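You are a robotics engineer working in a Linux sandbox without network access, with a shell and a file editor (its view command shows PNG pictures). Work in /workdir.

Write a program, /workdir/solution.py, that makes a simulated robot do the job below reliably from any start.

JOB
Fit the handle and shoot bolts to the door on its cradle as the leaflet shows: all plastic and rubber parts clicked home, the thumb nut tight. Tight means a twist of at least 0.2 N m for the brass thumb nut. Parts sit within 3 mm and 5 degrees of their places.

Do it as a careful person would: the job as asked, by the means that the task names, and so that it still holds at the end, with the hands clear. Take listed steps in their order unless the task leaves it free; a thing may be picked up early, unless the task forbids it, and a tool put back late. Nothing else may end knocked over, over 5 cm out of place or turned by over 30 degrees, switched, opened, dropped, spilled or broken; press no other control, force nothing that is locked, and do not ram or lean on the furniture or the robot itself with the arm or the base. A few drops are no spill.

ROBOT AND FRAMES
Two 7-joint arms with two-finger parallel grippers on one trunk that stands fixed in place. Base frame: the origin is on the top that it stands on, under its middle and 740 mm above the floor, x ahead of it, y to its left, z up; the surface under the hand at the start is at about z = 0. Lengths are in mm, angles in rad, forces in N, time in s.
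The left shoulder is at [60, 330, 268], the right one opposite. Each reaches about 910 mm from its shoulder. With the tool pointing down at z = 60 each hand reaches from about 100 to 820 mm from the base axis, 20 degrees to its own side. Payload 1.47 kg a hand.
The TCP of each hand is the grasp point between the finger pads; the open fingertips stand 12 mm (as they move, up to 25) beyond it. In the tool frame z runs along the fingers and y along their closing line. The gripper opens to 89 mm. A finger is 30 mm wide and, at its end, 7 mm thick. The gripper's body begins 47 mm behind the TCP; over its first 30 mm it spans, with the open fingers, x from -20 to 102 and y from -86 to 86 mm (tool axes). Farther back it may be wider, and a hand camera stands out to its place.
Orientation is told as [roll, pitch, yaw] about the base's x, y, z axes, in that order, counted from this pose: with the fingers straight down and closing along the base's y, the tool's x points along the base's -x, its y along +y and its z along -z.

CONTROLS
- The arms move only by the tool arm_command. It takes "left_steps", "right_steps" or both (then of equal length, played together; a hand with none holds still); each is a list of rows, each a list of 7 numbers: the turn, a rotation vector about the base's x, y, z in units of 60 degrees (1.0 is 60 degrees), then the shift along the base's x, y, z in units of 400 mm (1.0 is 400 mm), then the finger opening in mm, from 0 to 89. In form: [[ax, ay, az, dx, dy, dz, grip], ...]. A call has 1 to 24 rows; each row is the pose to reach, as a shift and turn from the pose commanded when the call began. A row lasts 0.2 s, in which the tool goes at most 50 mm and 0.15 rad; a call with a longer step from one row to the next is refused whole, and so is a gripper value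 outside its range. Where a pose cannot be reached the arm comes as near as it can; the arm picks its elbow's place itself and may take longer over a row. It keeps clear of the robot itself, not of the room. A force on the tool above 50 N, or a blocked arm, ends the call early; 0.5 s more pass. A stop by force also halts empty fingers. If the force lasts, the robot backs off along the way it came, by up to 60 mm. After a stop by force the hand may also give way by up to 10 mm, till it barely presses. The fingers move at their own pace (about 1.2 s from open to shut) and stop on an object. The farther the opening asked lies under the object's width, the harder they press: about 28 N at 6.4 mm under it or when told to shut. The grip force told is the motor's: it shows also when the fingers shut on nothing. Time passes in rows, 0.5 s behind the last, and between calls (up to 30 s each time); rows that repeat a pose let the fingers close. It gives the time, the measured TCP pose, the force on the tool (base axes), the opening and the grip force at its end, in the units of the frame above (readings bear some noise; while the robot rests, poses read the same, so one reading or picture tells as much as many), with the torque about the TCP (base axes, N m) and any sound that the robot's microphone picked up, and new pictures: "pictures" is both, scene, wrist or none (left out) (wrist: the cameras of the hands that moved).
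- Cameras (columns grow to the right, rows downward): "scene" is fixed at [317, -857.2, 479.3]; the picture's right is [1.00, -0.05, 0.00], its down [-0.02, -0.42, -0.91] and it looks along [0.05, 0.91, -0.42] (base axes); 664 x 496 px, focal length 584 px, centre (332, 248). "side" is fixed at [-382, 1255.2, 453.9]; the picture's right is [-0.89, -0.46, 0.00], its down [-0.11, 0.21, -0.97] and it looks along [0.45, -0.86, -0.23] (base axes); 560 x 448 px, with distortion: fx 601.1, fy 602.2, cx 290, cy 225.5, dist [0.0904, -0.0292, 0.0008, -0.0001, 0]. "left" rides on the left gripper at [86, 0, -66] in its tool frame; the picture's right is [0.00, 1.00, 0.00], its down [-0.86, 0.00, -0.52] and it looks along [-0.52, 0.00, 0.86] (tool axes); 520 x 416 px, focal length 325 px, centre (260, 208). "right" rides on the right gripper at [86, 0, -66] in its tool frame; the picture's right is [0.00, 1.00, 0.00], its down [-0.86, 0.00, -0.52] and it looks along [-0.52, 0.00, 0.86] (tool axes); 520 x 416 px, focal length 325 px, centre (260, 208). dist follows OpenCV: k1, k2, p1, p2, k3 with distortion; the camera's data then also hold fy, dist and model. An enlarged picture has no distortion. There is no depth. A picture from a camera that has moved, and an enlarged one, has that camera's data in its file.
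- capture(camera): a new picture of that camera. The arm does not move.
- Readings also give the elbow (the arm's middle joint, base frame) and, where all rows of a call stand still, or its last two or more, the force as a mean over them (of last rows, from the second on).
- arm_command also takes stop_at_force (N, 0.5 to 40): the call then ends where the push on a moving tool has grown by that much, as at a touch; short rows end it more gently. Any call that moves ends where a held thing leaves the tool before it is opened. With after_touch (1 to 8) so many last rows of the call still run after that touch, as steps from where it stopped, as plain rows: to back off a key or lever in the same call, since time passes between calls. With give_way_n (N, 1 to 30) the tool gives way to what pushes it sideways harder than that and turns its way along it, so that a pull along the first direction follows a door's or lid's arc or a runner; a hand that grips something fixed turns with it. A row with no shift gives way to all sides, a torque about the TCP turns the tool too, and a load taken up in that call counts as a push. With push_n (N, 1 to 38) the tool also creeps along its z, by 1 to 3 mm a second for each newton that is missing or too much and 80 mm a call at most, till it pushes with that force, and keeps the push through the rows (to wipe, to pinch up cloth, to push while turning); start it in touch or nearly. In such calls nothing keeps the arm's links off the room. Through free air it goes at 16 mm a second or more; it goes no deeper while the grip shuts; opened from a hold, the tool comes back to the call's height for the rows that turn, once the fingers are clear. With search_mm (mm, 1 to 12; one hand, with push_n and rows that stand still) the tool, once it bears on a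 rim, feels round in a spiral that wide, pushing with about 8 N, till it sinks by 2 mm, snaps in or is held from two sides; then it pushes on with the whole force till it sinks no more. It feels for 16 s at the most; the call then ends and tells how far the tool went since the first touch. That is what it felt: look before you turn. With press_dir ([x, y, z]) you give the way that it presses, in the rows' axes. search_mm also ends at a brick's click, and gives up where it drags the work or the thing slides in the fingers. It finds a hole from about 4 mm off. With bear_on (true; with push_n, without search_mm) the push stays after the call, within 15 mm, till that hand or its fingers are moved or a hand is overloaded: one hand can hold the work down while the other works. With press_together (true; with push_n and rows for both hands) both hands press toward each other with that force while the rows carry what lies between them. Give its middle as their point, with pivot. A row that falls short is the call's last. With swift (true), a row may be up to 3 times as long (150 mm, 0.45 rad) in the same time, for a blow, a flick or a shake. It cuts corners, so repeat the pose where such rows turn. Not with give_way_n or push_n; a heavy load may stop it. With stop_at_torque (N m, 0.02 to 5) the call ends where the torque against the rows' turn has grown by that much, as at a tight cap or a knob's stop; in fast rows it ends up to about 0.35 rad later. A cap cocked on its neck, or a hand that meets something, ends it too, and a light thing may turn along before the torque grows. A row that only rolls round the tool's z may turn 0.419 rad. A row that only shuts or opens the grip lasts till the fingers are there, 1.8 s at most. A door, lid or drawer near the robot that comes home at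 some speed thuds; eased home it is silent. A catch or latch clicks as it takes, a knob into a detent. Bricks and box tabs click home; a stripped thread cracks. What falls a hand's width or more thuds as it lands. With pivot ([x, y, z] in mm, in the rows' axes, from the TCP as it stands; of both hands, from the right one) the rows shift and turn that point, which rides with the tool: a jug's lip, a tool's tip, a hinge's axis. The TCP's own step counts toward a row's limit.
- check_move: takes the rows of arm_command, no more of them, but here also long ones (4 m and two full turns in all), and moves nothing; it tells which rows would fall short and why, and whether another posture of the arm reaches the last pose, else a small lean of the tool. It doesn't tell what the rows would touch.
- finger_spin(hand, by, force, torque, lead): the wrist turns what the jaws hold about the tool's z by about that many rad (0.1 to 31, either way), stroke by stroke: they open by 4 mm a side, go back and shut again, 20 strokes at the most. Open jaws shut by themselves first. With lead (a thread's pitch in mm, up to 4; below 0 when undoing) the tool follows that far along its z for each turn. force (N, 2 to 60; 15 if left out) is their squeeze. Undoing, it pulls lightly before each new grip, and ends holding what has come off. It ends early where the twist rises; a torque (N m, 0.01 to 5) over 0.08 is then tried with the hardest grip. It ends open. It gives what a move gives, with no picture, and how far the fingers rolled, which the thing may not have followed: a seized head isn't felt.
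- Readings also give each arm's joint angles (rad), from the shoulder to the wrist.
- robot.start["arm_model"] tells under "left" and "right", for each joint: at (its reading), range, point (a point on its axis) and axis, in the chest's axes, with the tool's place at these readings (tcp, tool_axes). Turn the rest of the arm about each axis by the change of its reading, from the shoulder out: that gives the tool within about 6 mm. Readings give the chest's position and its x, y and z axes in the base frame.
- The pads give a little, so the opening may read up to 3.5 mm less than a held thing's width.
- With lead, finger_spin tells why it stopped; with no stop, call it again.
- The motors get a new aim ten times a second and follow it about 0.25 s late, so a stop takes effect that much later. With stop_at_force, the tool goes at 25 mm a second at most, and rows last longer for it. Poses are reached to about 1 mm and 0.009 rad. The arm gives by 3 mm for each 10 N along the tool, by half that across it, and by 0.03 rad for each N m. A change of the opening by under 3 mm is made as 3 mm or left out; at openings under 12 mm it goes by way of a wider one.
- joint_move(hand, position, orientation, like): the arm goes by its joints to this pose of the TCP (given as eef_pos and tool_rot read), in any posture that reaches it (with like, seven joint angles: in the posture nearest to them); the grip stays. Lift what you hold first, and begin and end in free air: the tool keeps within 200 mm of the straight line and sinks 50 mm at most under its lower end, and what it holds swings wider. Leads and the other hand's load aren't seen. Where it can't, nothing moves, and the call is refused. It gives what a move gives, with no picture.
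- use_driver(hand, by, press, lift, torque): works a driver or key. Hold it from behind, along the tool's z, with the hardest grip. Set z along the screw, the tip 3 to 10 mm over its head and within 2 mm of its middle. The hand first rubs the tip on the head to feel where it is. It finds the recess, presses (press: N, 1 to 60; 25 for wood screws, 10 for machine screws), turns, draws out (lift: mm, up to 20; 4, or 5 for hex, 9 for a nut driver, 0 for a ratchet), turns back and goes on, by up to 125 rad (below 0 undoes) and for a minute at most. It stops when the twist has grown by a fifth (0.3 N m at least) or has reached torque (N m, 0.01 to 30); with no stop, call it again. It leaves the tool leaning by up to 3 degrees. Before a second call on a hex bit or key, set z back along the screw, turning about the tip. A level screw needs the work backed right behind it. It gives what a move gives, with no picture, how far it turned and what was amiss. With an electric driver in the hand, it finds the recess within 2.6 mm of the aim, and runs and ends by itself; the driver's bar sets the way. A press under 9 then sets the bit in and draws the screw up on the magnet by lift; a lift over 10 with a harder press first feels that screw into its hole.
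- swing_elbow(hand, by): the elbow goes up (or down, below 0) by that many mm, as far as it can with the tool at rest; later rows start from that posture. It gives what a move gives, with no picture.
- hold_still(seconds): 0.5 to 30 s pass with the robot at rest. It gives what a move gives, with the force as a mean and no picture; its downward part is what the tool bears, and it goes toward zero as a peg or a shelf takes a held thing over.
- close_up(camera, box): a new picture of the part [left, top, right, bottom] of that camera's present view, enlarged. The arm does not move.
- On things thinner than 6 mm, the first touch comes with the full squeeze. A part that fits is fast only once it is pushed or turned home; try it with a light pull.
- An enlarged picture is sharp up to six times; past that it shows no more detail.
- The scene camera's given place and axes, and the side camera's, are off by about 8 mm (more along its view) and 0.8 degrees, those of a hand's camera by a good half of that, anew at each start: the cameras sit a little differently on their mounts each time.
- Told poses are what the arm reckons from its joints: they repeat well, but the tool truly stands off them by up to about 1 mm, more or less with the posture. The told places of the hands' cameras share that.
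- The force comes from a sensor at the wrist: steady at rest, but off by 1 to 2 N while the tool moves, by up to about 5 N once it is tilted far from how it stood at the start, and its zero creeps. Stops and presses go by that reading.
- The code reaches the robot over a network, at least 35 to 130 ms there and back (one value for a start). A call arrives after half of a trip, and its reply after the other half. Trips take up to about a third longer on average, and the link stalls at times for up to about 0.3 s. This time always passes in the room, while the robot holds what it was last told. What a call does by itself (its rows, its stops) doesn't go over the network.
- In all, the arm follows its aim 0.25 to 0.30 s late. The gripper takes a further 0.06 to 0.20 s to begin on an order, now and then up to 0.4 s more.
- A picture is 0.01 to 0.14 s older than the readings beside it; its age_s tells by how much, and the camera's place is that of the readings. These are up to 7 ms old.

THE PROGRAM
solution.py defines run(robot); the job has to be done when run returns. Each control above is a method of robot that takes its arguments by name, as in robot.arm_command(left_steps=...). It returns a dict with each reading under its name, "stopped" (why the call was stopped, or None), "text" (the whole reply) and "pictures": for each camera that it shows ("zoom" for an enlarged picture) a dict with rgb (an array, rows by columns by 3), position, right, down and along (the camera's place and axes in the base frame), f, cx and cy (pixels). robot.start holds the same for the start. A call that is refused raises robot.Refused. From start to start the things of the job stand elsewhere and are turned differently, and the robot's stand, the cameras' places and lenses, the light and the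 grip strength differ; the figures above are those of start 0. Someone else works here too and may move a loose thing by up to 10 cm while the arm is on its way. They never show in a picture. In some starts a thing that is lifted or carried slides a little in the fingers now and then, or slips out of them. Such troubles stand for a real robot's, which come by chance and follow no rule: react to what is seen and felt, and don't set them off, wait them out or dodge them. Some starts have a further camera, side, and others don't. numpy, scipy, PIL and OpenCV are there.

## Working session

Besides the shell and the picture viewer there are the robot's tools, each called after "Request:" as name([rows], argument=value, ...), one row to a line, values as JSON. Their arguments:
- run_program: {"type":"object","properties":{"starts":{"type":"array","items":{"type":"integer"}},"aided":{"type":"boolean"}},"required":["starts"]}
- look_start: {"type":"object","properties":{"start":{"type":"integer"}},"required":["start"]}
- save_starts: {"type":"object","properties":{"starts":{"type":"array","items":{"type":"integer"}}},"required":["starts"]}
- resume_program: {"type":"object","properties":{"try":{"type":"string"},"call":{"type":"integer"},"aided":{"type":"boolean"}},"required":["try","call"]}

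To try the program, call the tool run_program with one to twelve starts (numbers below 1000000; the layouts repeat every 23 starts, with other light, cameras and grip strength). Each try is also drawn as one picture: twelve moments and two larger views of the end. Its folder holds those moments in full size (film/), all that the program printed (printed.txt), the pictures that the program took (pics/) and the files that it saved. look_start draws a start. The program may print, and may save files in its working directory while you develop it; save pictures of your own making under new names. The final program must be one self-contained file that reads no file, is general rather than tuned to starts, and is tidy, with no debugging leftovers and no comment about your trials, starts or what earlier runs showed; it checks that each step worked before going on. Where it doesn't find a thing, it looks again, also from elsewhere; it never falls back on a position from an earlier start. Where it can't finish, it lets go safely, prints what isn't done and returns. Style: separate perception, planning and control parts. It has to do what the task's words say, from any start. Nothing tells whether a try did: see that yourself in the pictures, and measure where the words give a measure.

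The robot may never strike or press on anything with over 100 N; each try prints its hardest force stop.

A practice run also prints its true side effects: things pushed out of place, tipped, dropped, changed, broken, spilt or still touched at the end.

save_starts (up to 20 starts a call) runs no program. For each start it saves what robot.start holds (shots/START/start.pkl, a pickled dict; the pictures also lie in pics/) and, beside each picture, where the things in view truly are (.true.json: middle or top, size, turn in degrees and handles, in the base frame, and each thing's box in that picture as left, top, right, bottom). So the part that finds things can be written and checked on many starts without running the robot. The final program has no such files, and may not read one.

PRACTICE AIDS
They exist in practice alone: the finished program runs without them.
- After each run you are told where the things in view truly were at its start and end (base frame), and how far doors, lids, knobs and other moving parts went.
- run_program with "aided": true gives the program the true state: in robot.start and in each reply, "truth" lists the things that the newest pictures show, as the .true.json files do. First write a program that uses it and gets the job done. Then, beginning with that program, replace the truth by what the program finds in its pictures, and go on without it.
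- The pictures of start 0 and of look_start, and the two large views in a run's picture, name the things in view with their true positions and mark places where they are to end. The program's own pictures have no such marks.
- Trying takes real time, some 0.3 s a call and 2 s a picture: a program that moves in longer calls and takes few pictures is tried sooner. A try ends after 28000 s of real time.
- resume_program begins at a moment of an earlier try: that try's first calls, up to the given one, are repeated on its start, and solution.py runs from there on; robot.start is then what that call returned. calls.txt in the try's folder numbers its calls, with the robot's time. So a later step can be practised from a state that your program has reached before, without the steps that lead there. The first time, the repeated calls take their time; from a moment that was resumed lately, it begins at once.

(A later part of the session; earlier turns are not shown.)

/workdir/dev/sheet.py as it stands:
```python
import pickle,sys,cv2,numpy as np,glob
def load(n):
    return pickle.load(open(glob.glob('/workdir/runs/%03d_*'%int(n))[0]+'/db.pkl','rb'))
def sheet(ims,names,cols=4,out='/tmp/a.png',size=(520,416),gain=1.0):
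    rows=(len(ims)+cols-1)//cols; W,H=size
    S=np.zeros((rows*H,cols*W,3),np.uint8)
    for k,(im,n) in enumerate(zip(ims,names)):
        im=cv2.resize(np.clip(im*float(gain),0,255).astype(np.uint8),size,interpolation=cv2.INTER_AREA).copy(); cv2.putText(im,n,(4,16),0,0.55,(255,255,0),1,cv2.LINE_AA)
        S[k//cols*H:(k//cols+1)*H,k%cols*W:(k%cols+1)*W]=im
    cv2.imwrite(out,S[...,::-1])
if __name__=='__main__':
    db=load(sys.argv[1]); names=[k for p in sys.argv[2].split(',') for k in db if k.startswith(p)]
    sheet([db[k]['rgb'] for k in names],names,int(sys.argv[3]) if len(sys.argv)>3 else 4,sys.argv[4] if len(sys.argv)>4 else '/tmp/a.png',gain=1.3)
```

```bash
cd /workdir && cat src/20_shapes.py
```

```text
# ======================================================================================
# Shapes of the things
# ======================================================================================
# The cradle, the door and the kit board have x across the bench and z = 0 at their feet.
# A part has z = 0 at the face on which it is seated, with z up as it is fitted.

SPINDLE_X = -15.0
CRADLE_FLOOR, CRADLE_TOP, BOARD_TOP, RACK_TOP = 12.0, 52.0, 14.0, 17.0
BOSS_TOP = 18.2
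GUIDE_BOSSES = [(SPINDLE_X - 20 * side, side * y) for side in (1, -1) for y in (70, 140)]
BUFFER_BOSSES = [(46, -150), (46, 150)]
GUIDE_STANDS = [(-30, 54), (-90, 54), (-90, 0), (-90, -54)]
BUFFER_STANDS = [(-30, 0), (-30, -54)]
WASHER_PEG = (90, 54)
RACK_ROWS = (-23, 23)
BOLT_OUTLINE = [(-7, -6), (188, -6), (196, -3), (196, 3), (188, 6), (-7, 6)]


def cradle_shape():
    def tab(thickness, low, high):
        wedge = Shape(3.0).prism([(0, 0), (thickness, 0), (thickness, high), (0, low)], -9, 9)
        return Shape().join(wedge, pose(np.c_[X, Z, -Y]))

    corner, nest = tab(6.7, 5, 10), tab(5.7, 5.7, 10)
    s = Shape(5.0).box(-74.8, 74.8, -199.7, 199.7, 0, CRADLE_FLOOR, "top")
    for k in (-1, 1):
        s.box(-74.8, 74.8, 160 * k, 194.8 * k, CRADLE_FLOOR, CRADLE_TOP)
        for j in (-1, 1):
            s.cylinder(6.6, CRADLE_FLOOR, 13.2, 57 * j, 75 * k, "top", 8)
            s.cylinder(5.5, 13.2, 17.5, 57 * j, 75 * k, "", 6)
            s.join(corner, at(65.6 * j, 169.7 * k, CRADLE_TOP, (j - 1) * PI / 2))
            s.join(corner, at(56 * j, 180.6 * k, CRADLE_TOP, k * PI / 2))
        for y in (0, -62):
            s.join(nest, at(SPINDLE_X + 9.4 * k, y, CRADLE_FLOOR, (k - 1) * PI / 2))
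    s.join(nest, at(SPINDLE_X, 12.3, CRADLE_FLOOR, PI / 2))
    s.join(nest, at(SPINDLE_X, -80.3, CRADLE_FLOOR, -PI / 2))
    s.spacing = 2.0
    return s.outline(rectangle(52.6, 65.8, -28, 28), CRADLE_FLOOR + 0.1)


def door_shape():
    s = Shape(6.0).box(-65, 65, -180, 180, 0, 2, "foot")
    for k in (-1, 1):
        notch = SPINDLE_X - 20 * k
        s.box(65 * k, 63.3 * k, -180, 180, 0, 26, "").line((65 * k, -180, 26), (65 * k, 180, 26))
        for x0, x1, top in ((-65, notch - 7, 26), (notch - 7, notch + 7, BOSS_TOP), (notch + 7, 65, 26)):
            s.box(x0, x1, 180 * k, 178.3 * k, 0, top, "").line((x0, 180 * k, top), (x1, 180 * k, top))
        for j in (-1, 1):
            s.line((notch + 7 * j, 179.3 * k, BOSS_TOP), (notch + 7 * j, 179.3 * k, 26))
            s.line((65 * j, 180 * k, 0), (65 * j, 180 * k, 26))
        s.box(65, 73, 78 * k, 122 * k, 0, 10, "")
    s.spacing = 3.0
    for x, y in GUIDE_BOSSES:
        s.box(x - 21, x + 21, y - 8, y + 8, 2, BOSS_TOP, "top sides")
        s.circle(2.55, BOSS_TOP, x - 13, y).circle(2.55, BOSS_TOP, x + 13, y)
    for x, y in BUFFER_BOSSES:
        s.box(x - 9, x + 9, y - 9, y + 9, 2, 12, "top sides").circle(3.5, 12, x, y)
    for y in (-100, -35, 35, 100):
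        s.circle(2, 2.2, 47, y)
    s.box(SPINDLE_X - 20, SPINDLE_X + 20, -20, 20, 2, 6, "top")
    s.spacing = 1.5
    return s.circle(9, 6, SPINDLE_X, 0)


def board_shape():
    s = Shape(6.0).box(-120, 120, -80, 80, 0, BOARD_TOP, "top")
    s.spacing = 1.2
    for x, y in GUIDE_STANDS:
        s.circle(2.8, BOARD_TOP, x - 13, y).circle(2.8, BOARD_TOP, x + 13, y)
    for x, y in BUFFER_STANDS:
        s.circle(3.7, BOARD_TOP, x, y)
    s.circle(9.2, BOARD_TOP, 30, 54)
    return s.cylinder(6, BOARD_TOP, 21, *WASHER_PEG, "", 8).cylinder(2.6, 21, 31, *WASHER_PEG, "", 8)


def rack_shape():
    s = Shape(4.0).box(-105, 105, -44.2, 44.2, 0, 7, "top")
    for x in (-60, 60):
        s.box(x - 4, x + 4, -42.3, 42.3, 7, RACK_TOP, "top")
    return s


def stocked_rack_shape():
    """The rack with the shoot bolts on it."""
    s = rack_shape()
    for y in RACK_ROWS:
        s.box(-101.5, 101.5, y - 6, y + 6, RACK_TOP, RACK_TOP + 3.8, "top")
    return s


def leaflet_shape():
    face = Shape(6.0).outline(rectangle(0, 297, -210, 210), 0)
    stand = Shape().prism([(0, 0), (200, 0), (148.5, 257.2)], -210, 210, "")
    return Shape().join(face, pose(turn(-PI / 3 * Y))).join(stand, pose(np.c_[X, Z, -Y]))


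def other_kit_shape():
    """The kit board of the next work place."""
    return Shape(4.0).box(-108, 108, -116, 116, 0, 30, "top")


def other_kit_room():
    """That board, with the room that the things on and behind it take."""
    s = other_kit_shape().box(-95, 95, -100, 0, 0, 64).box(-100, 100, 0, 116, 0, 108)
    return s.box(-115, 125, 116, 700, 0, 80).solids


def next_bench_room():
    """The room that the things on the bench to the right take, with y counted from the cradle."""
    return Shape().box(140, 760, -1500, -610, 0, 85).box(280, 760, -1500, -710, 0, 165).solids


def unexplored_room():
    """The room that things may take on a bench not yet seen."""
    return Shape().box(-150, 900, -1250, 1250, 0, 165).box(520, 900, -1250, 1250, 0, 265).solids


def robot_room():
    """The arms' columns, the trunk and the wall behind the bench."""
    s = Shape().cylinder(48, 0, 110).box(-120, 0, -28, 28, 0, 120).box(752, 940, -1250, 1250, 0, 900)
    s.box(-150, 14, -22, 22, 0, 250).box(-200, -22, -22, 22, 0, 620)
    for y in (-330, 330):
        s.cylinder(66, 0, 16, 60, y).cylinder(50, 16, 300, 60, y).box(-60, 60, y - 30, y + 30, 0, 70)
    return s.solids


def handle_shape():
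    s = Shape(2.0).box(-11.9, 79.8, -8.9, 8.9, 0, 9.5).cylinder(8, 9.5, 37, edges="sides")
    s.spacing = 1.3
    s.cylinder(17.1, 37, 39.7, edges="top").cylinder(6, 39.7, 52, edges="foot sides")
    s.box(-4, 4, -4, 4, 52, 68, "top sides").cylinder(3, 68, 85, edges="sides")
    return s.cone(3, 85, 2, 86, edges="top")


def bush_shape():
    s = Shape(1.0).cylinder(13, 0.3, 7.7).circle(6.25, 7.7)
    return s.cylinder(9, -5, 0.3, edges="foot sides").circle(6.25, -5)


def crank_shape():
    plate = [(-27, -7), (-10, -13), (10, -13), (27, -7), (27, 7), (10, 13), (-10, 13), (-27, 7)]
    s = Shape(1.2).prism(plate, 0, 4).box(-9, 9, -9, 9, 4, 16)
    s.outline(rectangle(-4.25, 4.25, -4.25, 4.25), 16).outline(rectangle(-4.25, 4.25, -4.25, 4.25), 0)
    for x in (-20, 20):
        s.cylinder(3, 4, 15.5, x, 0, "sides", 12).cone(3, 15.5, 2, 16.5, x, 0, "top sides", 12)
    return s


def bolt_shape():
    s = Shape(3.0).prism(BOLT_OUTLINE, 0, 3.8)
    s.spacing = 0.6
    return s.circle(3.35, 3.8).circle(3.35, 0)


def bolt_ends_shape():
    """The shoot bolt, with only those edges that tell its ends apart."""
    s = Shape(0.6).prism(BOLT_OUTLINE, 0, 3.8, "")
    for z, k in itertools.product((0, 3.8), (0, 2, 3, 4)):
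        s.line((*BOLT_OUTLINE[k - 1], z), (*BOLT_OUTLINE[k], z))
    return s.circle(3.35, 3.8).circle(3.35, 0)


def clip_shape():
    return Shape(0.7).cylinder(7, 0, 9.8).cone(7, 9.8, 4.5, 11.6, edges="").circle(3, 0)


def guide_shape():
    s = Shape(1.0).box(-18.8, 18.8, -6.8, 6.8, 4.5, 12.8, "top sides")
    s.line((-7, -6.8, 4.5), (7, -6.8, 4.5)).line((-7, 6.8, 4.5), (7, 6.8, 4.5))
    for k in (-1, 1):
        s.box(6.9 * k, 19 * k, -7, 7, 0, 4.5, "foot sides")
        s.cylinder(2.5, -6, 0, 13 * k, 0, "sides", 12).cone(1.5, -7, 2.5, -6, 13 * k, 0, "foot sides", 12)
    return s


def washer_shape():
    return Shape(0.8).cylinder(11, 0.3, 2.7).circle(3.4, 2.7).circle(3.4, 0.3)


def nut_shape():
    return Shape(1.0).cylinder(12.4, 3.3, 12.6).circle(3.25, 12.6).cylinder(7, 0, 3.3, edges="foot").circle(3.25, 0)


def buffer_shape():
    s = Shape(0.8).cylinder(7.95, 0, 15).cone(7.95, 15, 5.95, 17, edges="top sides")
    return s.cylinder(3.5, -5.7, 0, edges="sides").cone(2.55, -7, 3.5, -5.7, edges="foot sides")


Pinch = namedtuple("Pinch", "middle axis width half_length half_height up cost", defaults=[Z, 0.0])
Pinch.__doc__ = "Two opposite faces that the fingers can close on."
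Colour = namedtuple("Colour", "contrast low high")
Colour.__doc__ = "How a part stands out from its ground, and its range, in redness, yellowness and lightness."

RED = Colour((1.3, 0, 0), (0.42, -0.3, -2), (2, 0.7, 2))
BLUE = Colour((-1, -1, 0), (-2, -2, -2), (-0.08, -0.22, 2))
BRASS = Colour((-1.8, 1.8, 0), (-0.15, 0.36, -2), (0.42, 2, 2))
BLACK = Colour((-0.5, -0.5, -1), (-0.2, -0.25, -3), (0.22, 0.22, -0.1))
PALE = Colour((-1.3, -1.3, 0.9), (-0.15, -0.2, -0.45), (0.17, 0.2, 3))
DARK = Colour((0, 0, 0), (-0.3, -0.35, -3), (0.1, 0.1, 1))


class Kind:
    """A sort of part. folds tells how often it repeats about its z (0 if it is round).

    rests lists how it can lie, the usual way first: the direction that then points down,
    in degrees from its -z and round its z.
    """

    def __init__(self, name, count, shape, colour, folds, rests, pinches, reversible=False):
        self.name, self.count, self.shape, self.colour = name, count, shape, colour
        self.folds, self.pinches = folds, pinches
        corners = shape.solids.corners
        self.middle = (corners.min(axis=0) + corners.max(axis=0)) / 2
        self.radius = float(np.linalg.norm(corners - self.middle, axis=1).max())
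        self.tolerance = 2.3 + 0.02 * self.radius  # how well the pictures tell the place of its far ends
        self.rests = [self.lying(*np.radians(rest)) for rest in rests]
        self.twins = [at(yaw=2 * PI * k / (folds or 24)) for k in range(folds or 24)]
        self.faces = [np.eye(4)] + reversible * [pose(turn(PI * X), 2 * self.middle[2] * Z)]

    def lying(self, tilt, azimuth):
        """The pose of the part on a level ground, with its middle over the origin."""
        down = (np.sin(tilt) * np.cos(azimuth), np.sin(tilt) * np.sin(azimuth), -np.cos(tilt))
        return self.grounded(align(down, -Z))

    def grounded(self, R):
        """The same for a part that is turned by R."""
        return pose(R, -np.r_[(R @ self.middle)[:2], (self.shape.solids.corners @ R[2]).min()])

    def spun(self, T, step):
        """A pose, turned about the vertical through the origin in every way that looks different."""
        folds = self.folds if abs(T[2, 2]) > 0.999 else 1
        return [at(yaw=a) @ T for a in np.arange(0, 2 * PI / folds - 1e-6, step)] if folds else [T]

    def twin(self, T, like):
        """Of the poses that come to the same as T, the one turned most like another."""
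        twins = [T @ face @ twin for face in self.faces for twin in self.twins]
        T = max(twins, key=lambda twin: (twin[:3, :3] * like[:3, :3]).sum())
        return T if self.folds else pose(align(like[:3, 2], T[:3, 2]) @ like[:3, :3], T[:3, 3])

    def misfit(self, T, seat):
        """How far any point of the part is from its place."""
        corners = self.shape.solids.corners
        return float(np.linalg.norm(apply(self.twin(T, seat), corners) - apply(seat, corners), axis=1).max())


HANDLE = Kind("handle", 1, handle_shape(), PALE, 1, [(0, 0), (78, 90), (78, -90), (82, 180), (135, 0)],
              [Pinch((0, 0, 60), X, 8, 4, 8), Pinch((0, 0, 60), Y, 8, 4, 8, cost=1.5)])
BUSH = Kind("bush", 1, bush_shape(), PALE, 0, [(0, 0), (90, 90), (53, 90), (180, 90)],
            [Pinch((0, 0, 4), X, 26, 0, 3.7), Pinch((0, 0, 1.35), Z, 12.7, 6, 6, X)])
CRANK = Kind("crank", 1, crank_shape(), BRASS, 2, [(0, 0), (108, 90), (110, 0), (180, 0)],
             [Pinch((0, 0, 10), Y, 18, 9, 6), Pinch((0, 0, 2), Y, 26, 10, 2), Pinch((0, 0, 2), X, 54, 7, 2),
              Pinch((0, 0, 9.7), X, 46, 0, 5.7)])
BOLT = Kind("shoot bolt", 2, bolt_shape(), DARK, 1, [(0, 0)],
            [Pinch((62, 0, 1.9), turn(a * X) @ Y, 12, 5, 1.9, turn(a * X) @ Z) for a in (0, 0.14, -0.14)], True)
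CLIP = Kind("clip", 2, clip_shape(), RED, 0, [(0, 0), (90, 90), (180, 90)],
            [Pinch((0, 0, 5), X, 14, 0, 4.8), Pinch((0, 0, 5.8), Z, 11.6, 4, 4, X)])
GUIDE = Kind("bolt guide", 4, guide_shape(), BLUE, 2, [(90, 90), (180, 0), (0, 0), (90, 0), (50, 90)],
             [Pinch((0, 0, 8.6), Y, 13.8, 12, 4.2), Pinch((0, 0, 6.4), X, 38, 6.8, 6.4),
              Pinch((13, 0, 2.9), Z, 19.8, 3, 2, Y)])
WASHER = Kind("washer", 1, washer_shape(), PALE, 0, [(0, 0)], [Pinch((0, 0, 1.5), X, 22, 0, 1.2)], True)
NUT = Kind("thumb nut", 1, nut_shape(), BRASS, 0, [(0, 0), (90, 90), (180, 90)],
           [Pinch((0, 0, 8), X, 24.8, 0, 4.6), Pinch((0, 0, 6.3), Z, 12.6, 5, 5, X)])
BUFFER = Kind("buffer", 2, buffer_shape(), BLACK, 0, [(90, 90), (180, 90), (0, 0), (50, 90), (135, 90)],
              [Pinch((0, 0, 7.5), X, 16, 0, 7.5), Pinch((0, 0, -3), X, 7, 0, 2.8), Pinch((0, 0, 5), Z, 24, 3, 3, X)])
SMALL_KINDS = [CRANK, GUIDE, CLIP, NUT, BUSH, WASHER, BUFFER]
LONG_KINDS = [HANDLE, BOLT]
THIN_KINDS = [WASHER, BOLT]
KINDS = SMALL_KINDS + LONG_KINDS
DOOR, CRADLE, BOARD, BOLT_ENDS = door_shape(), cradle_shape(), board_shape(), bolt_ends_shape()
RACK, STOCKED_RACK, LEAFLET, OTHER_KIT = rack_shape(), stocked_rack_shape(), leaflet_shape(), other_kit_shape()
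TRUNK_PLATE = Shape().box(0, 76, -28, 28, 85, 120).solids  # the fingers can reach under it


def fingertip(gap):
    """How far the fingertips stand beyond the TCP at this opening."""
    return np.sqrt(55.0 ** 2 - (gap / 2 - 9) ** 2) - 29.3


def finger_boxes(gap, sweep=0.0):
    """The fingers, then their links, as boxes in the tool frame; sweep adds what opening them covers."""
    tip, boxes = fingertip(gap), []
    for half_width, y0, y1, z0, z1 in ((13, 0, 7, -1.1, 0), (15, 0, 7, -3, -1.1), (16, 0, 7, -39, -3),
                                       (8, 7, 13.5, -40, -9), (15, 2, 19, -66, -39), (7, 19, 35, -70, -47),
                                       (7, 35, 51, -84, -60)):
        for k in (-1, 1):
            sides = sorted((k * (gap / 2 + y0), k * (gap / 2 + y1 + sweep / 2)))
            boxes.append((-half_width, half_width, *sides, tip + z0, tip + z1))
    return boxes


HAND_BOXES = [(-21, 31, -50, 50, -80, -47), (-37, 37, -50, 50, -160, -80), (-52, -37, -17, 17, -122, -80),
              (73, 95, -13, 13, -92, -65), (95, 110, -13, 13, -98, -76), (37, 73, -5, 5, -122, -92),
              (-45, 45, -50, 50, -260, -160)]


def box_probes(boxes, spacing):
    """Points along the edges of boxes in the tool frame, and on the faces that go first."""
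    probes = []
    for limits in boxes:
        axes = [np.linspace(low, high, int(np.ceil((high - low) / spacing)) + 1)
                for low, high in zip(limits[::2], limits[1::2])]
        points = np.stack(np.meshgrid(*axes), axis=-1).reshape(-1, 3)
        outermost = (points == limits[::2]) | (points == limits[1::2])
        probes.append(points[(outermost.sum(axis=1) > 1) | (points[:, 2] == limits[5])])
    return np.vstack(probes)


def finger_solids(gap):
    s = Shape()
    for limits in finger_boxes(gap):
        s.box(*limits, edges="")
    return s.solids
```

```bash
cd /workdir && cat src/30_fit.py && cat dev/lib.py
```

```text
# ======================================================================================
# Perception
# ======================================================================================

class View:
    """A picture with its camera's pose, and the bodies of the hand that stand in its way."""

    def __init__(self, picture, camera, correction=None, blockers=None):
        self.camera = camera
        axes = np.c_[picture["right"], picture["down"], picture["along"]]
        self.told = pose(Rotation.from_matrix(axes).as_matrix(), picture["position"])
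        self.pose = self.told if correction is None else self.told @ correction
        self.f, self.centre = picture["f"], np.array([picture["cx"], picture["cy"]]) - 0.5
        self.rgb = picture["rgb"]
        self.size = np.array(self.rgb.shape[1::-1])
        self.blockers = blockers or Solids()
        self._blurred, self._fields = {}, {}

    @property
    def eye(self):
        return self.pose[:3, 3]

    def project(self, points):
        local = (points - self.eye) @ self.pose[:3, :3]
        return self.centre + self.f * local[..., :2] / np.maximum(local[..., 2:], 1e-3)

    def rays(self, pixels):
        flat = (np.atleast_2d(pixels) - self.centre) / self.f
        return unit(np.c_[flat, np.ones(len(flat))] @ self.pose[:3, :3].T)

    def on_level(self, pixels, z):
        rays = self.rays(pixels)
        return self.eye + rays * (z - self.eye[2]) / np.minimum(rays[:, 2:], -0.05)

    def covers(self, points, border=3):
        pixels = self.project(points)
        return ((pixels > border) & (pixels < self.size - 1 - border)).all(axis=-1)

    def pixel_size(self, point):
        return max(float((point - self.eye) @ self.pose[:3, 2]), 1.0) / self.f

    def colours(self, points, blur=0.8):
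        """The colours at these points in space, from a picture smoothed over so many pixels."""
        level = int(np.clip(round(2 * np.log2(blur / 0.8)), 0, 7))
        if level not in self._blurred:
            self._blurred[level] = cv2.GaussianBlur(self.rgb.astype(np.float32), (0, 0), 0.8 * 2 ** (level / 2))
        pixels = self.project(points).astype(np.float32).reshape(len(points), -1, 2)
        values = cv2.remap(self._blurred[level], pixels, None, cv2.INTER_LINEAR, borderMode=cv2.BORDER_REPLICATE)
        return values.reshape(*points.shape[:-1], 3)

    def shrunk(self, scale):
        """The picture at a smaller scale, and where the hand leaves it free."""
        size = np.maximum(np.round(self.size * scale).astype(int), 8)
        small = cv2.resize(self.rgb.astype(np.float32), size, interpolation=cv2.INTER_AREA)
        free = np.ones(small.shape[:2], np.uint8)
        for _, corners in self.blockers.bodies:
            outline = np.clip((self.project(corners) + 0.5) * size / self.size - 0.5, -1e4, 1e4)
            cv2.fillConvexPoly(free, cv2.convexHull(np.round(outline).astype(np.int32)), 0)
        return small, cv2.erode(free, np.ones((5, 5)))

    def edge_field(self, scale):
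        """For each pixel of the shrunk picture, the edge there as a vector at twice its angle."""
        scale = min(1.12 ** round(np.log(scale) / np.log(1.12)), 1.0)
        if scale not in self._fields:
            small, free = self.shrunk(scale)
            small = cv2.GaussianBlur(small, (0, 0), 0.7)
            slope = cv2.Sobel(small, -1, 1, 0) + 1j * cv2.Sobel(small, -1, 0, 1)
            field = np.square(slope).sum(axis=2) / np.square(8 * (small.mean(axis=2) + 50))
            field *= free / (np.abs(field) + 0.04 ** 2)
            self._fields[scale] = np.dstack([field.real, field.imag]).astype(np.float32)
        return self._fields[scale]


Fit = namedtuple("Fit", "pose score seen")
Fit.__doc__ = "A pose, the share of the edges in sight that the pictures confirm, and their count."


def edges_in_sight(shape, T, view, others=None):
    """Edge points of a shape at pose T that a view should show, with their tangents."""
    eye = apply(inverse(T), view.eye)
    points, tangents = shape.edges(eye)
    shown = ~shape.solids.hide(points, eye, -0.12)
    points, tangents = apply(T, points[shown]), tangents[shown] @ T[:3, :3].T
    shown = view.covers(points) & (np.abs((tangents * unit(points - view.eye)).sum(axis=1)) < 0.96)
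    points, tangents = points[shown], tangents[shown]
    shown = ~view.blockers.hide(points, view.eye, 0.4)
    if others is not None:
        shown &= ~others.hide(points, view.eye, -0.2)
    return points[shown], tangents[shown]


def find_edges(view, points, tangents, reach):
    """Looks across each edge point, within a reach, for the likeliest step in colour.

    Returns the directions looked in, the offsets found and how clear each step is (0 to 1).
    """
    pixel = view.pixel_size(points.mean(axis=0))
    pitch = max(reach / 8, 0.6 * pixel)
    half = max(int(round(reach / pitch)), 2) + 2
    offsets = np.arange(-half, half + 1) * pitch
    across = unit(np.cross(tangents, points - view.eye))
    along = np.array([-1.0, 0.0, 1.0]) * max(1.3 * pixel, 0.3)
    grid = (points[:, None, None] + offsets[None, :, None, None] * across[:, None, None]
            + along[None, None, :, None] * tangents[:, None, None])
    blur = max(0.8, 0.8 * pitch / pixel)
    colours = view.colours(grid, blur)
    profile = colours.mean(axis=2)
    slope = np.linalg.norm(profile[:, 2:] - profile[:, :-2], axis=2) / (2 * pitch / pixel)
    drift = np.linalg.norm(colours[:, 1:-1, 2] - colours[:, 1:-1, 0], axis=2) / (2 * along[2] / pixel)
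    slope = np.maximum(slope - drift, 0) * np.hypot(blur, 1.0) / (profile[:, 1:-1].mean(axis=2) + 50)
    peak = (slope[:, 1:-1] >= slope[:, :-2]) & (slope[:, 1:-1] > slope[:, 2:])
    clarity = slope[:, 1:-1] ** 2 / (slope[:, 1:-1] ** 2 + 0.045 ** 2)
    merit = peak * clarity * slope[:, 1:-1] ** 0.3 * np.exp(-(offsets[2:-2] / offsets[-3]) ** 2)
    rows, best = np.arange(len(points)), merit.argmax(axis=1)
    before, top, after = (slope[rows, best + k] for k in range(3))
    between = np.clip(0.5 * (before - after) / np.minimum(before - 2 * top + after, -1e-9), -0.5, 0.5)
    return across, offsets[2:-2][best] + between * pitch, (peak * clarity)[rows, best]


def fit(shape, T, views, slack, reaches=(3.0, 1.5, 0.8, 0.4), others=None, frame=None):
    """Moves a shape from pose T till its edges lie on those in the pictures.

    slack tells how far the pose may be off T: three turns, then three shifts, about and along
    the axes of a frame (if left out, those of the base frame, laid through the shape's origin).
    """
    start = frame = pose(position=T[:3, 3]) if frame is None else frame
    basis = np.kron(np.eye(2), start[:3, :3])
    prior = basis @ np.diag(1 / np.square(slack)) @ basis.T
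    within, score, seen = inverse(frame) @ T, 0.0, 0
    for reach in np.repeat(reaches, 2):
        found = []
        for view in views:
            points, tangents = edges_in_sight(shape, T, view, others)
            if len(points):
                floor = max(0.12, 0.6 * view.pixel_size(T[:3, 3]))
                found.append((points, *find_edges(view, points, tangents, reach), np.full(len(points), floor)))
        if sum(len(f[0]) for f in found) < 8:
            return Fit(T, 0.0, 0)
        points, across, offsets, clarity, floor = (np.concatenate(column) for column in zip(*found))
        jacobian = np.c_[np.cross(points - frame[:3, 3], across), across]
        drift, step = difference(frame, start), np.zeros(6)
        for share in (1.0, 0.6, 0.4, 0.3):
            scale = np.maximum(share * reach, floor)
            weights = clarity / (1 + ((offsets - jacobian @ step) / scale) ** 2) ** 2 / (2 * scale) ** 2
            weights *= min(1.0, 60 / len(points))  # the errors along an edge don't average out
            step = np.linalg.solve(jacobian.T @ (weights[:, None] * jacobian) + prior,
                                   jacobian.T @ (weights * offsets) - prior @ drift)
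        frame = moved(frame, step)
        T = frame @ within
        misses = (offsets - jacobian @ step) / np.maximum(2 * floor, 0.35)
        score, seen = float(np.mean(clarity * np.exp(-misses ** 2))), len(points)
    return Fit(T, score, seen)


def grid(centre, half_x, half_y, cell):
    """Level points around a centre."""
    xs, ys = (np.arange(-round(half / cell), round(half / cell) + 1) * cell for half in (half_x, half_y))
    return np.stack(np.meshgrid(xs, ys, [0.0]), axis=-1).reshape(-1, 3) + centre


def search(shape, guesses, view, shifts, cell, count):
    """Tries a shape at each guessed pose with each shift; gives the poses that match a view best."""
    field = view.edge_field(view.pixel_size(guesses[0][:3, 3] + shifts.mean(axis=0)) / cell)
    scale = np.array(field.shape[1::-1]) / view.size
    lens = np.c_[np.r_[np.diag(view.f * scale), [(0, 0)]], np.r_[(view.centre + 0.5) * scale - 0.5, 1]]
    lens = lens @ view.pose[:3, :3].T
    batches = np.array_split((shifts @ lens.T).astype(np.float32), len(shifts) // 600 + 1)
    matches = []
    for T in guesses:
        eye = apply(inverse(T), view.eye)
        points, tangents = shape.edges(eye)
        chosen = np.linspace(0, len(points) - 1, min(len(points), 200)).astype(int)
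        chosen = chosen[~shape.solids.hide(points[chosen], eye, -0.12)]
        points, tangents = apply(T, points[chosen]), tangents[chosen] @ T[:3, :3].T
        along = (view.project(points + tangents) - view.project(points)) @ (1, 1j)
        weights = -along ** 2 / (np.abs(along) + 1e-6) / np.abs(along).sum()
        weights = np.c_[weights.real, weights.imag].ravel().astype(np.float32)
        seen, scores = (lens @ (points - view.eye).T).astype(np.float32), []
        for batch in batches:
            u, v, w = (seen[k] + batch[:, k:k + 1] for k in range(3))
            scores.append(cv2.remap(field, u / w, v / w, cv2.INTER_NEAREST).reshape(len(batch), -1) @ weights)
        scores = np.concatenate(scores)
        for _ in range(min(count, 3)):
            best = scores.argmax()
            matches.append((scores[best], shifted(T, shifts[best])))
            good = np.flatnonzero(scores > 0.3 * scores[best])
            scores[good[np.abs(shifts[good] - shifts[best]).max(axis=1) < 8 * cell]] = -1
    corners, distinct = shape.solids.corners[::5], []
    for score, T in sorted(matches, key=lambda match: -match[0]):
        if score < 0 or len(distinct) == count:
            break
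        if all(np.abs(apply(T, corners) - apply(other, corners)).max() > 5 * cell for other in distinct):
            distinct.append(T)
    return distinct


def mount_from(sightings):
    """How a camera truly sits on its hand, from (view, pose) sightings of a thing flat on the bench.

    Gives the thing's pose as well, and by how many mm the sightings disagree.
    """
    def misfits(p):
        correction, thing = pose(turn(p[:3]), p[3:6]), at(p[6], p[7], 0, p[8])
        errors = [difference(view.told @ correction @ inverse(view.pose) @ T, thing) for view, T in sightings]
        return np.r_[np.ravel(np.array(errors) / (0.004, 0.004, 0.002, 0.5, 0.5, 0.7)), p[:3] / 0.01, p[3:6] / 8]

    T = sightings[0][1]
    solution = least_squares(misfits, np.r_[np.zeros(6), T[:2, 3], yaw_of(T)], loss="soft_l1", x_scale="jac")
    p, spread = solution.x, np.abs(solution.fun[:-6].reshape(-1, 6)[:, 3:]).max() * 0.6
    return pose(turn(p[:3]), p[3:6]), at(*p[6:8], 0, p[8]), spread


def mount_correction(sightings):
    """The same from sightings of the door, which is fitted anew in each view from where they all put it."""
    views = [view for view, _ in sightings]
    for reaches in ((3, 1.5, 0.8), *[(2, 1, 0.6)] * 3):
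        correction, door, _ = mount_from(sightings)
        for view in views:
            view.pose = view.told @ correction
        fits = [fit(DOOR, door, [view], (0.006, 0.006, 0.006, 1.5, 1.5, 1.5), reaches) for view in views]
        sightings = [(view, found.pose) for view, found in zip(views, fits)]
    correction, door, spread = mount_from(sightings)
    return correction, door, spread if sorted(found.score for found in fits)[-3] > 0.42 else np.inf


import glob,pickle,sys,json
for _f in sorted(glob.glob('/workdir/src/*.py')): exec(compile(open(_f).read(),_f,'exec'))
sys.path.insert(0,'/workdir/dev')
from sheet import load,sheet
np.set_printoptions(precision=2,suppress=True,linewidth=170)
def draw(view,items,scale=1,others=None):
    im=cv2.resize(np.clip(view.rgb,0,255).astype(np.uint8),None,fx=scale,fy=scale,interpolation=cv2.INTER_CUBIC).copy()
    for shape,T in items:
        P,t=edges_in_sight(shape,T,view,others)
        for u in view.project(P): cv2.circle(im,tuple(int(v) for v in ((u+.5)*scale-.5)*16),10,(0,255,0),-1,cv2.LINE_AA,4)
    return im
def tri(obs):
    A=np.zeros((3,3));b=np.zeros(3)
    for v,u in obs:
        d=v.rays(np.array(u,float))[0];M=np.eye(3)-np.outer(d,d);A+=M;b+=M@v.eye
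    return np.linalg.solve(A,b)
def measure(build,dims,free,T,groups,slack,reaches=(2,1,.6,.4,.3),corr=None,others=None,perview=0,verbose=True):
    """fit dims+pose (+ per-hand camera corrections)"""
    dims=dict(dims); T0=T; hands=list(corr) if corr else []
    nv=len(groups); n=6+len(free)+6*len(hands)+(3*nv if perview else 0); off=np.zeros((nv,3))
    for reach in np.repeat(reaches,3):
        S=build(**dims); S2=[build(**{**dims,k:dims[k]+1e-4}) for k in free]
        J=[];r=[];w=[];fl=[]
        for iv,v in enumerate(groups):
            if corr and v.hand in corr: v.pose=v.told@corr[v.hand]
            Tv=shifted(T,off[iv])
            eye=apply(inverse(Tv),v.eye); P,t=S.edges(eye)
            Pw=apply(Tv,P); tw=t@T[:3,:3].T
            ok=~S.solids.hide(P,eye,-.12)&v.covers(Pw)&~v.blockers.hide(Pw,v.eye,1)&(np.abs((tw*unit(Pw-v.eye)).sum(1))<.96)
            if others is not None: ok&=~others.hide(Pw,v.eye,-.2)
            if not ok.any(): continue
            a,o,c=find_edges(v,Pw[ok],tw[ok],reach)
            j=np.zeros((ok.sum(),n)); j[:,:6]=np.c_[np.cross(Pw[ok]-T[:3,3],a),a]
            for k,s2 in enumerate(S2):
                P2=s2.edges(eye)[0]
                if len(P2)==len(P): j[:,6+k]=(((P2-P)[ok]@T[:3,:3].T)*a).sum(1)/1e-4
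            if corr and v.hand in corr:
                k=6+len(free)+6*hands.index(v.hand); R=v.pose[:3,:3]
                j[:,k:k+6]=-np.c_[np.cross(Pw[ok]-v.eye,a)@R,a@R]
            if perview: k=n-3*nv+3*iv; j[:,k:k+3]=a
            J.append(j);r.append(o);w.append(c);fl.append(np.full(len(o),max(.08,.5*v.pixel_size(T[:3,3]))))
        J=np.vstack(J);r=np.concatenate(r);c=np.concatenate(w);fl=np.concatenate(fl)
        pr=np.r_[1/np.square(slack),np.full(len(free),.3),np.tile([1e2]*3+[.01]*3,len(hands)),np.full(3*nv if perview else 0,1/(perview or 1)**2)]
        dr=np.zeros(n); dr[:6]=difference(T,T0)
        if perview: dr[n-3*nv:]=off.ravel()
        st=np.zeros(n)
        for sh in (1,.6,.4,.3):
            sc=np.maximum(sh*reach,fl); W=c/(1+((r-J@st)/sc)**2)**2/(2*sc)**2
            st=np.linalg.solve(J.T@(W[:,None]*J)+np.diag(pr),J.T@(W*r)-pr*dr)
        T=moved(T,st[:6])
        for k,f in enumerate(free): dims[f]+=st[6+k]
        for i,h in enumerate(hands):
            k=6+len(free)+6*i; corr[h]=corr[h]@pose(turn(st[k:k+3]),st[k+3:k+6])
        if perview: off+=st[n-3*nv:].reshape(-1,3)
    res=r-J@st
    if verbose:
        print('pose',T[:3,3],np.degrees(turn_vector(T[:3,:3])),'score %.2f'%np.mean(c*np.exp(-(res/.35)**2)),'medres %.3f'%np.median(np.abs(res[c>.5])))
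        print({k:round(float(dims[k]),2) for k in free})
        for h in hands: print(h,np.degrees(turn_vector(corr[h][:3,:3])),corr[h][:3,3])
        if perview: print('off',off.round(2).tolist())
    return T,dims,off
def views(db,prefix,corr=None):
    out=[]
    for k,p in db.items():
        if k.startswith(prefix) and k[len(prefix):].lstrip('_').replace('_','').lstrip('-').isdigit() or k==prefix:
            v=View(p,corr[p['hand']] if corr else None); v.hand=p['hand']; v.name=k; v.tool=pose(p['pose'][1],p['pose'][0]); v.p=p
            b=Shape(50).box(-17,17,43,75,-50,13).box(-17,17,-75,-43,-50,13); v.blockers=b.solids.placed(v.tool); out.append(v)
    return out
def readlog(run,start=None):
    d=glob.glob('/workdir/runs/%03d_start%s'%(run,'*' if start is None else start))[0]; out=[]
    with open(d+'/log.pkl','rb') as f:
        while True:
            try: n,kw,r=pickle.load(f)
            except EOFError: return out
            out.append((n,kw,r))
def unpack(r):
    return dict(r,pictures={k:dict(p,rgb=cv2.imdecode(p['rgb'],1)) for k,p in r['pictures'].items()})
class Replay:
    class Refused(Exception): pass
    class End(BaseException): pass
    def __init__(s,log): s.log=log; s.start=unpack(log[0][2]); s.n=0
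    def __getattr__(s,name):
        def call(**kw):
            s.n+=1
            if s.n>=len(s.log): raise s.End('end of log')
            n,k,r=s.log[s.n]
            if n!=name: raise s.End('call %d: %s but log has %s'%(s.n,name,n))
            if isinstance(r,str): raise s.Refused(r)
            return unpack(r)
        return call
def survey(run,start):
    log=readlog(run,start); rp=Replay(log); rig=Rig(rp); out=[]
    while rp.n+1<len(log):
        n,kw,r=log[rp.n+1]
        if n=='close_up':
            h=rig.hands[kw['camera']=='right']; v=h.overview(); v.hand=h; out.append(v)
        else:
            try: rig.call(n)
            except rp.Refused: pass
    return rig,out
```

```bash
cd /workdir && sed -n 1,400p src/70_job.py
```

```text
# ======================================================================================
# The job
# ======================================================================================

class Stuck(Exception):
    """A step cannot be finished."""


def attempts(count, what):
    yield from range(count)
    raise Stuck(f"{what} failed again and again")


class Worker:
    """Looks around the bench and moves parts on it."""

    def __init__(self, robot):
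        self.rig, self.bench = Rig(robot), Bench()
        self.hands = self.rig.hands
        self.failed = []  # hands and tool poses that led to trouble
        self.board_moved = False
        self.load = None  # the hand, the part, its pose in the tool frame and its width

    def planner(self, *without):
        return Planner(self.bench, self.hands, without, self.failed)

    def others(self, part, *more):
        return self.bench.solids([part, *more]).near(part.middle, part.kind.radius + 150)

    # ---------------------------------------------------------------- getting about

    def go(self, hand, target, alone=True):
        """Takes a hand to a pose in free air, with the other one out of its way."""
        if alone:
            self.park(self.hands[1 - hand.side])
        if self.load and self.load[0] is hand:
            _, part, held, _ = self.load
            way = self.planner(part).way(hand, target, apply(held, part.shape.points[::4]))
        else:
            way = self.planner().way(hand, target)
        if way is None:
            raise Trouble(f"there is no free way for the {hand.name} hand")
        hand.follow(*way)

    def park(self, hand):
        if not hand.parked:
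            self.go(hand, self.planner().parking(hand), alone=False)
            hand.parked = True

    def face(self, point, reach, pitch, part=None, hands=None, **wishes):
        """Brings a camera to where it sees a point from so far off, and gives its hand."""
        for _ in range(3):
            choice = self.planner(part).viewpoint(hands or self.hands, np.array(point, float), reach, pitch, **wishes)
            if choice is None:
                break
            try:
                self.go(*choice)
                return choice[0]
            except Trouble:
                self.failed.append(choice)
        raise Trouble(f"no camera can be brought to see {np.round(point)}")

    # ---------------------------------------------------------------- looking

    def sweep(self, points, height, heading=0.0):
        """Views straight down on some points, as far as they can be reached."""
        views = []
        for point in points:
            try:
                hand = self.face(point, height, 0.55, heading=heading)
                views.append(hand.overview())
            except Trouble as trouble:
                print(trouble)
        return views

    def calibrate(self, hand, door):
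        """Finds how the hand's camera sits, from views of the door from several sides. Gives the door's pose."""
        for _ in range(3):
            middle, sightings, views = door[:3, 3] * (1, 1, 0), [], []
            towards = (hand.kinematics.shoulder - middle) * (1, 1, 0)
            point = middle + unit(towards) * np.clip(np.linalg.norm(towards) - 550, 0, 110)
            while len(sightings) < 4 and len(views) < 6:
                views.append(self.face(point, 330, 0.25, hands=[hand], unlike=views).look(point, 600))
                found = find_door(views[-1], middle, 130, 130)
                if found.score > 0.38 and found.seen > 150:
                    sightings.append((views[-1], found.pose))
            if len(sightings) >= 3:
                hand.correction, door, spread = mount_correction(sightings)
                if spread < 1.6:
                    return door
        raise Trouble(f"the {hand.name} camera could not be calibrated")

    def locate(self, shape, views, centre, half_x, half_y, yaws):
        """The pose of a thing that stands flat in a region. Where some views leave doubt, more are added to them."""
        others = Solids(body for thing in self.bench.things for body in thing.solids.bodies)
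        found = find_flat(shape, views, centre, half_x, half_y, yaws, others)
        for heading, aside in ((PI, 0), (PI / 2, 100), (-PI / 2, -100)):
            if found.score < 0.4:
                views += self.sweep([centre + aside * X], 440, heading)
                found = find_flat(shape, views, centre, half_x, half_y, yaws, others)
        if found.score < 0.25:
            raise Trouble("the cradle, the kit board or the bolt rest was not found")
        return found.pose

    def explore(self):
        for _ in attempts(3, "looking at the bench"):
            self.bench.clear()
            try:
                return self.map_bench()
            except Trouble as trouble:
                print(trouble)

    def map_bench(self):
        """Finds the door, calibrates the cameras on it, and maps the bench around it."""
        bench = self.bench
        for hand in self.hands:
            self.park(hand)
        views = []
        for y, heading in ((-150, 0), (200, 0), (-500, 0), (0, PI), (-350, PI), (450, 0), (-750, 0)):
            views += self.sweep([(350, y, 0)], 520, heading)
            found = find_door(views[-1], (440, y, 0), 200, 400) if views else Fit(None, 0, 0)
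            if found.score > 0.38 and found.seen > 200:
                break
        else:
            raise Trouble("the door was not found")
        door = found.pose
        for hand in self.hands[::-1]:
            hand.jaws(0)
            door = self.calibrate(hand, door)
            own = [y for y in door[1, 3] + np.array([50, -210, -470, 310]) if (y > 40) == (hand.side == 0)]
            views += self.sweep([(330, y, 0) for y in own if abs(y - views[0].eye[1]) > 60], 520)
        for view in views:
            view.pose = view.told @ min(self.hands, key=lambda hand: hand.name != view.camera).correction
        bench.door = bench.add(DOOR, door)
        bench.cradle = bench.add(CRADLE, self.locate(CRADLE, views, (280, door[1, 3], 0), 110, 150, SQUARE))
        bench.find_neighbours(views)
        x, y, _ = bench.cradle.pose[:3, 3]
        bench.board = bench.add(BOARD, self.locate(BOARD, views, (x + 20, y - 320, 0), 100, 120, SQUARE))
        bench.add(RACK, self.locate(STOCKED_RACK, views, (330, y + 310, 0), 230, 120, np.arange(-12, 13) * 0.05))
        bench.scan(views, KINDS)

    def see_board(self):
        """Looks again where the kit board lies, if it may have been dragged."""
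        board, moved, self.board_moved = self.bench.board, self.board_moved, False
        if moved:
            views = self.sweep([board.middle], 340)
            yaws = yaw_of(board.pose) + np.array([-0.06, 0, 0.06])
            found = find_flat(BOARD, views, board.middle, 24, 24, yaws, self.bench.solids([board]), cell=2.0)
            if found.score > 0.3:
                board.pose = found.pose

    def searches(self, kind):
        """Looks for a kind of part in ever more thorough ways, pausing after each."""
        x, y, _ = self.bench.cradle.pose[:3, 3]
        for height, heading, xs, ys, thorough in (
                (520, PI, [350], (40, -220, -480, 300), False),
                (280, 0, [x], (-110, 110), True),
                (360, PI / 2, [170, 480], (-450, -230, -10, 210, 400), True),
                (360, -PI / 2, [120, 340, 560], (-520, -310, -100, 110, 320), True)):
            for point in itertools.product(xs, np.add(ys, y), [0]):
                self.bench.scan(self.sweep([point], height, heading), [kind], thorough)
                yield

    def inspect(self, part):
        """Looks at a part from close by and notes its pose; tells whether it is there."""
        kind, middle, others = part.kind, part.middle, self.others(part)
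        reach, width, radius = 190 + kind.radius, 2 * kind.radius + 60, min(kind.radius, 25)
        headings = [wrap(yaw_of(part.pose) + PI / 2, PI) + a for a in (0, PI)] if kind is BOLT else [None, None]
        try:
            hand = self.face(middle, reach, 0.25, part, radius=radius, heading=headings[0])
        except Trouble:
            self.bench.dismiss(part)
            raise
        views = [hand.look(middle, width)]
        found = resting = pose_from_one(kind, part.pose, views[0], others)
        may_slant = kind in LONG_KINDS and lies_over(self.bench.cradle, part)
        doubtful = may_slant or part.failures or found.seen < 60
        if doubtful or found.score * outline_share(kind, found.pose, views[0], others) < 0.5:
            hints = [found.pose, part.pose] if found.score > 0.45 else [part.pose, found.pose]
            self.face(middle, reach, 0.1, part, [hand], radius=radius, unlike=views, heading=headings[1])
            views.append(hand.look(middle, width))
            found = pose_from_two(kind, hints, views, others)
            share = np.mean([outline_share(kind, found.pose, view, others) for view in views])
            if found.score * max(share, 0.55) < (0.22 if kind is HANDLE else 0.3) or share < 0.22 or found.seen < 70:
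                self.bench.dismiss(part)
                self.bench.scan([hand.overview()], [kind], thorough=kind in LONG_KINDS or part.score == 1)
                return False
            if not may_slant and resting.score > 0.5 and kind.misfit(found.pose, resting.pose) < 3.2:
                found = resting
        part.pose, part.views, part.score = found.pose, views, 1.0
        self.bench.drop_doubles(part)
        return True

    def find(self, kind, near):
        """A loose part of a kind, seen from close by. One that is near a point comes first.

        Looks at doubtful sightings take turns with views of other places.
        """
        searches = self.searches(kind)
        for look in range(100):
            part = min(self.bench.loose([kind]), default=None,
                       key=lambda p: (np.linalg.norm(p.middle - near) > 30, p.failures // 2, not p.views))
            if part is None or (part.score < 0.35 and look % 2):
                if next(searches, "none left") == "none left" and part is None:
                    break
            elif part.views or self.inspect(part):
                return part
        raise Stuck(f"no {kind.name} was found")

    # ---------------------------------------------------------------- handling

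    def check_load(self):
        hand, part, held, width = self.load
        part.pose = hand.pose @ held
        if not hand.holds(width):
            raise Trouble(f"the fingers don't hold the {part.kind.name} as they should")

    def pick(self, part, grip):
        """Takes a part and lifts it a little. Tells False if a light pull shows that it is fast."""
        hand, kind = grip.hand, part.kind
        self.go(hand, shifted(grip.tool, HEADROOM * Z))
        hand.jaws(grip.opening)
        view, part.views = hand.look(part.middle, 2 * kind.radius + 40), []
        found = fit(kind.shape, grip.part, [view], RESTING, (4, 2, 1, 0.5), self.others(part))
        if found.seen > 25 and (found.score < 0.35 or kind.misfit(found.pose, grip.part) > 4):
            raise Trouble(f"the {kind.name} is not where it was seen")
        held = inverse(grip.tool) @ grip.part
        tool = found.pose @ inverse(held) if found.seen > 25 else grip.tool
        closing = tool[:3, 1]
        if abs(closing[2]) > 0.15:
            hand.move(shifted(tool, 15 * unit(Z - closing[2] * closing)), stride=5, stop_at_force=5)
        dip = grip.room + 2.5 if kind in THIN_KINDS and grip.room < 2 else 0  # thin parts are taken at the ground
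        hand.move(shifted(tool, -dip * Z), stride=5, stop_at_force=3 if dip else 5)
        if distance(hand.pose, shifted(tool, -dip / 2 * Z)) > 2.5 + dip / 6:
            raise Trouble(f"the fingers met something on their way to the {kind.name}")
        hand.jaws(0)
        if not hand.holds(grip.width):
            hand.jaws(grip.opening)
            raise Trouble(f"the fingers did not shut on the {kind.name} as they should")
        offset = apply(inverse(hand.pose), tool[:3, 3]) * (1, 0, 1)
        self.load, self.rig.loss = (hand, part, shifted(held, offset), grip.width), {}
        if not self.lift(grip.opening):
            return False
        self.check_load()
        return True

    def lift(self, opening):
        """Raises the load a little. Lets go, and tells False, if a light pull shows that it is fast on the door."""
        hand, part = self.load[:2]
        if self.bench.door.solids.clearance(part.middle[None])[0] < 40 and part.middle[2] > CRADLE_TOP:
            start = hand.pose
            for _ in range(3):
                hand.move(shifted(start, 9 * Z), stride=2, stop_at_force=4)
                if hand.pose[2, 3] > start[2, 3] + 4:
                    break
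            else:
                self.let_go(opening)
                return False
        hand.rise(30)
        return True

    def let_go(self, opening):
        hand, part, held, _ = self.load
        part.pose, self.load = hand.pose @ held, None
        hand.jaws(opening)
        hand.rise(HEADROOM)

    def hover(self, grip, berths):
        """Carries the load over its berth and looks how it sits in the fingers.

        Where it has slid, another way to place it is planned. Gives the grip and the view.
        """
        hand, part, held, width = self.load
        planner = self.planner(part)
        for _ in range(4):
            below = planner.coarse.room_at([grip.part], part.shape.points[::4])[0, 0]
            self.go(hand, shifted(grip.tool, (max(-below, 0) + 24) * Z))
            self.check_load()
            view = hand.look((part.middle + apply(grip.part, part.kind.middle)) / 2, 2 * part.kind.radius + 70)
            found = pose_in_hand(part.kind, part.pose, hand.pose, view)
            slid = part.kind.misfit(found.pose, part.pose) > part.kind.tolerance
            held = inverse(hand.pose) @ found.pose
            self.load = hand, part, held, width
            self.check_load()
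            if not slid:
                return grip, view
            grip = (planner.placement(hand, part.kind, held, width, [grip.berth])
                    or planner.placement(hand, part.kind, held, width, berths)
                    or planner.placement_aside(hand, part, held, width))
            if grip is None:
                break
        raise Trouble(f"the {part.kind.name} has slid in the fingers")

    def seat_in_sight(self, part, seat, anchor, views):
        """A part's seat as some views show it. A shoot bolt's tip is aimed at its notch in the door's wall."""
        seen = seat_as_seen(seat, anchor, views, self.others(part, anchor) + part.solids)
        if part.kind is not BOLT:
            return seen
        door = self.bench.door
        notch = seat_as_seen(seat @ at(180), door, views, self.others(part, door) + part.solids)
        return pose(align(seen[:3, 0], (notch - seen)[:3, 3]) @ seen[:3, :3], seen[:3, 3])

    def lower(self, hand, target, grip):
        """Lowers the load till it is home or nearly. Where it catches, the hand yields, then feels for the hole."""
        part, anchor = self.load[1], grip.berth.anchor

        def height():
            return hand.pose[2, 3] - target[2, 3]

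        def sink(to):
            return hand.move(shifted(target, to * Z), stride=4.5, stop_at_force=3)

        top, bottom = height(), -min(grip.berth.release + 1, grip.room - 0.3)
        hand.move(shifted(target, (top - 11) * Z))
        stopped = sink(top - 20) or sink(bottom)
        if anchor is None or not stopped or height() < 0.6:
            return True
        self.board_moved |= anchor is self.bench.board
        steady = anchor is not self.bench.board and part.kind not in (WASHER, HANDLE)
        yielding, feeling = {"push_n": 6, "give_way_n": 1.5}, {"push_n": 8, "search_mm": 3}
        for push in [yielding] + [feeling if steady else yielding] * 2:
            hand.bear_down(4, **push)
            hand.change_push(-0.85 * max(hand.force[2], 0))
            self.check_load()
            if height() > 1.6:
                hand.move(shifted(hand.pose, (bottom - height()) * Z), stride=4.5, stop_at_force=3)
            if height() < 1.6 or distance(hand.pose, shifted(target, height() * Z)) > 6:
                break
        return height() < 1.6

    def place(self, grip, berths=()):
        """Puts the load down at a berth, lets go and looks whether it is there."""
        hand, part = self.load[:2]
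        for nearer in (0.0, 1.4, -1.4):
            grip, view = self.hover(grip, berths)
            berth, seat = grip.berth, grip.part
            if berth.anchor:
                seat = self.seat_in_sight(part, seat, berth.anchor, [view])
            held = self.load[2]
            if not part.kind.folds:
                seat = pose(align((grip.tool @ held)[:3, 2], seat[:3, 2]) @ (grip.tool @ held)[:3, :3], seat[:3, 3])
            target = shifted(seat @ inverse(held), nearer * unit(np.cross(grip.tool[:3, 1], Z)))
            if self.lower(hand, target, grip):
                break
            if not self.lift(grip.opening):
                return
        else:
            raise Trouble(f"the {part.kind.name} did not go into its place")
        self.let_go(grip.opening)
        lying = shifted(seat, (berth.perch - berth.release) * Z)
        view = hand.look(apply(lying, part.kind.middle), 2 * part.kind.radius + 50)
        found = fit(part.shape, lying, [view], (0.02, 0.02, 0.1, 2, 2, 0.5), (2.5, 1.2, 0.6), self.others(part))
        part.pose, part.failures = lying, 0
        if found.score > 0.42 and part.kind.misfit(found.pose, lying) < 5:
            part.pose, part.views = found.pose, [view] * (found.score > 0.5 and part.kind in SMALL_KINDS)

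    def carry(self, part, seats=()):
        """Takes a part one stage towards the first of some seats, or aside. Tells False if it proves to be fast."""
        self.see_board()
        planner = self.planner(part)
        _, first, second = planner.journey(part, seats)
        if first is None or part.failures % 4 == 3:
            part.failures += 1
            self.make_room(part, seats)
            return True
        grip = first
        try:
            if not self.pick(part, first):
                return False
            grip = second
            self.place(second, [*seats, *planner.stands(part.kind)])
        except Trouble:
            self.failed.append((grip.hand, grip.tool))
            part.failures += 1
            self.recover(grip.hand)
            raise
        return True

    def recover(self, hand):
        """Frees a hand after trouble, setting down what it holds on a free spot."""
        if not self.load:
            return hand.rise(30)
        _, part, held, width = self.load
        part.pose, tips = hand.pose @ held, apply(hand.pose, [fingertip(hand.gap) * Z])
        if not hand.holds(width) and self.others(part).clearance(tips)[0] < 15:
            return self.let_go(max(width, hand.gap) + 5)  # the fingers may have shut on something else
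        if not self.lift(width + 5):
            return
        for _ in range(3):
            part.pose = hand.pose @ held
            grip = hand.gap > 1.5 and self.planner(part).placement_aside(hand, part, held, hand.gap + 2)
            try:
                if grip:
                    self.go(hand, shifted(grip.tool, 40 * Z))
                break
            except Trouble:
                self.failed.append((hand, grip.tool))
        if hand.gap > 1.5:
            hand.move(shifted(hand.pose, -hand.pose[2, 3] * Z), stride=5, stop_at_force=3)
            self.let_go(min(hand.gap + 12, 89))
```

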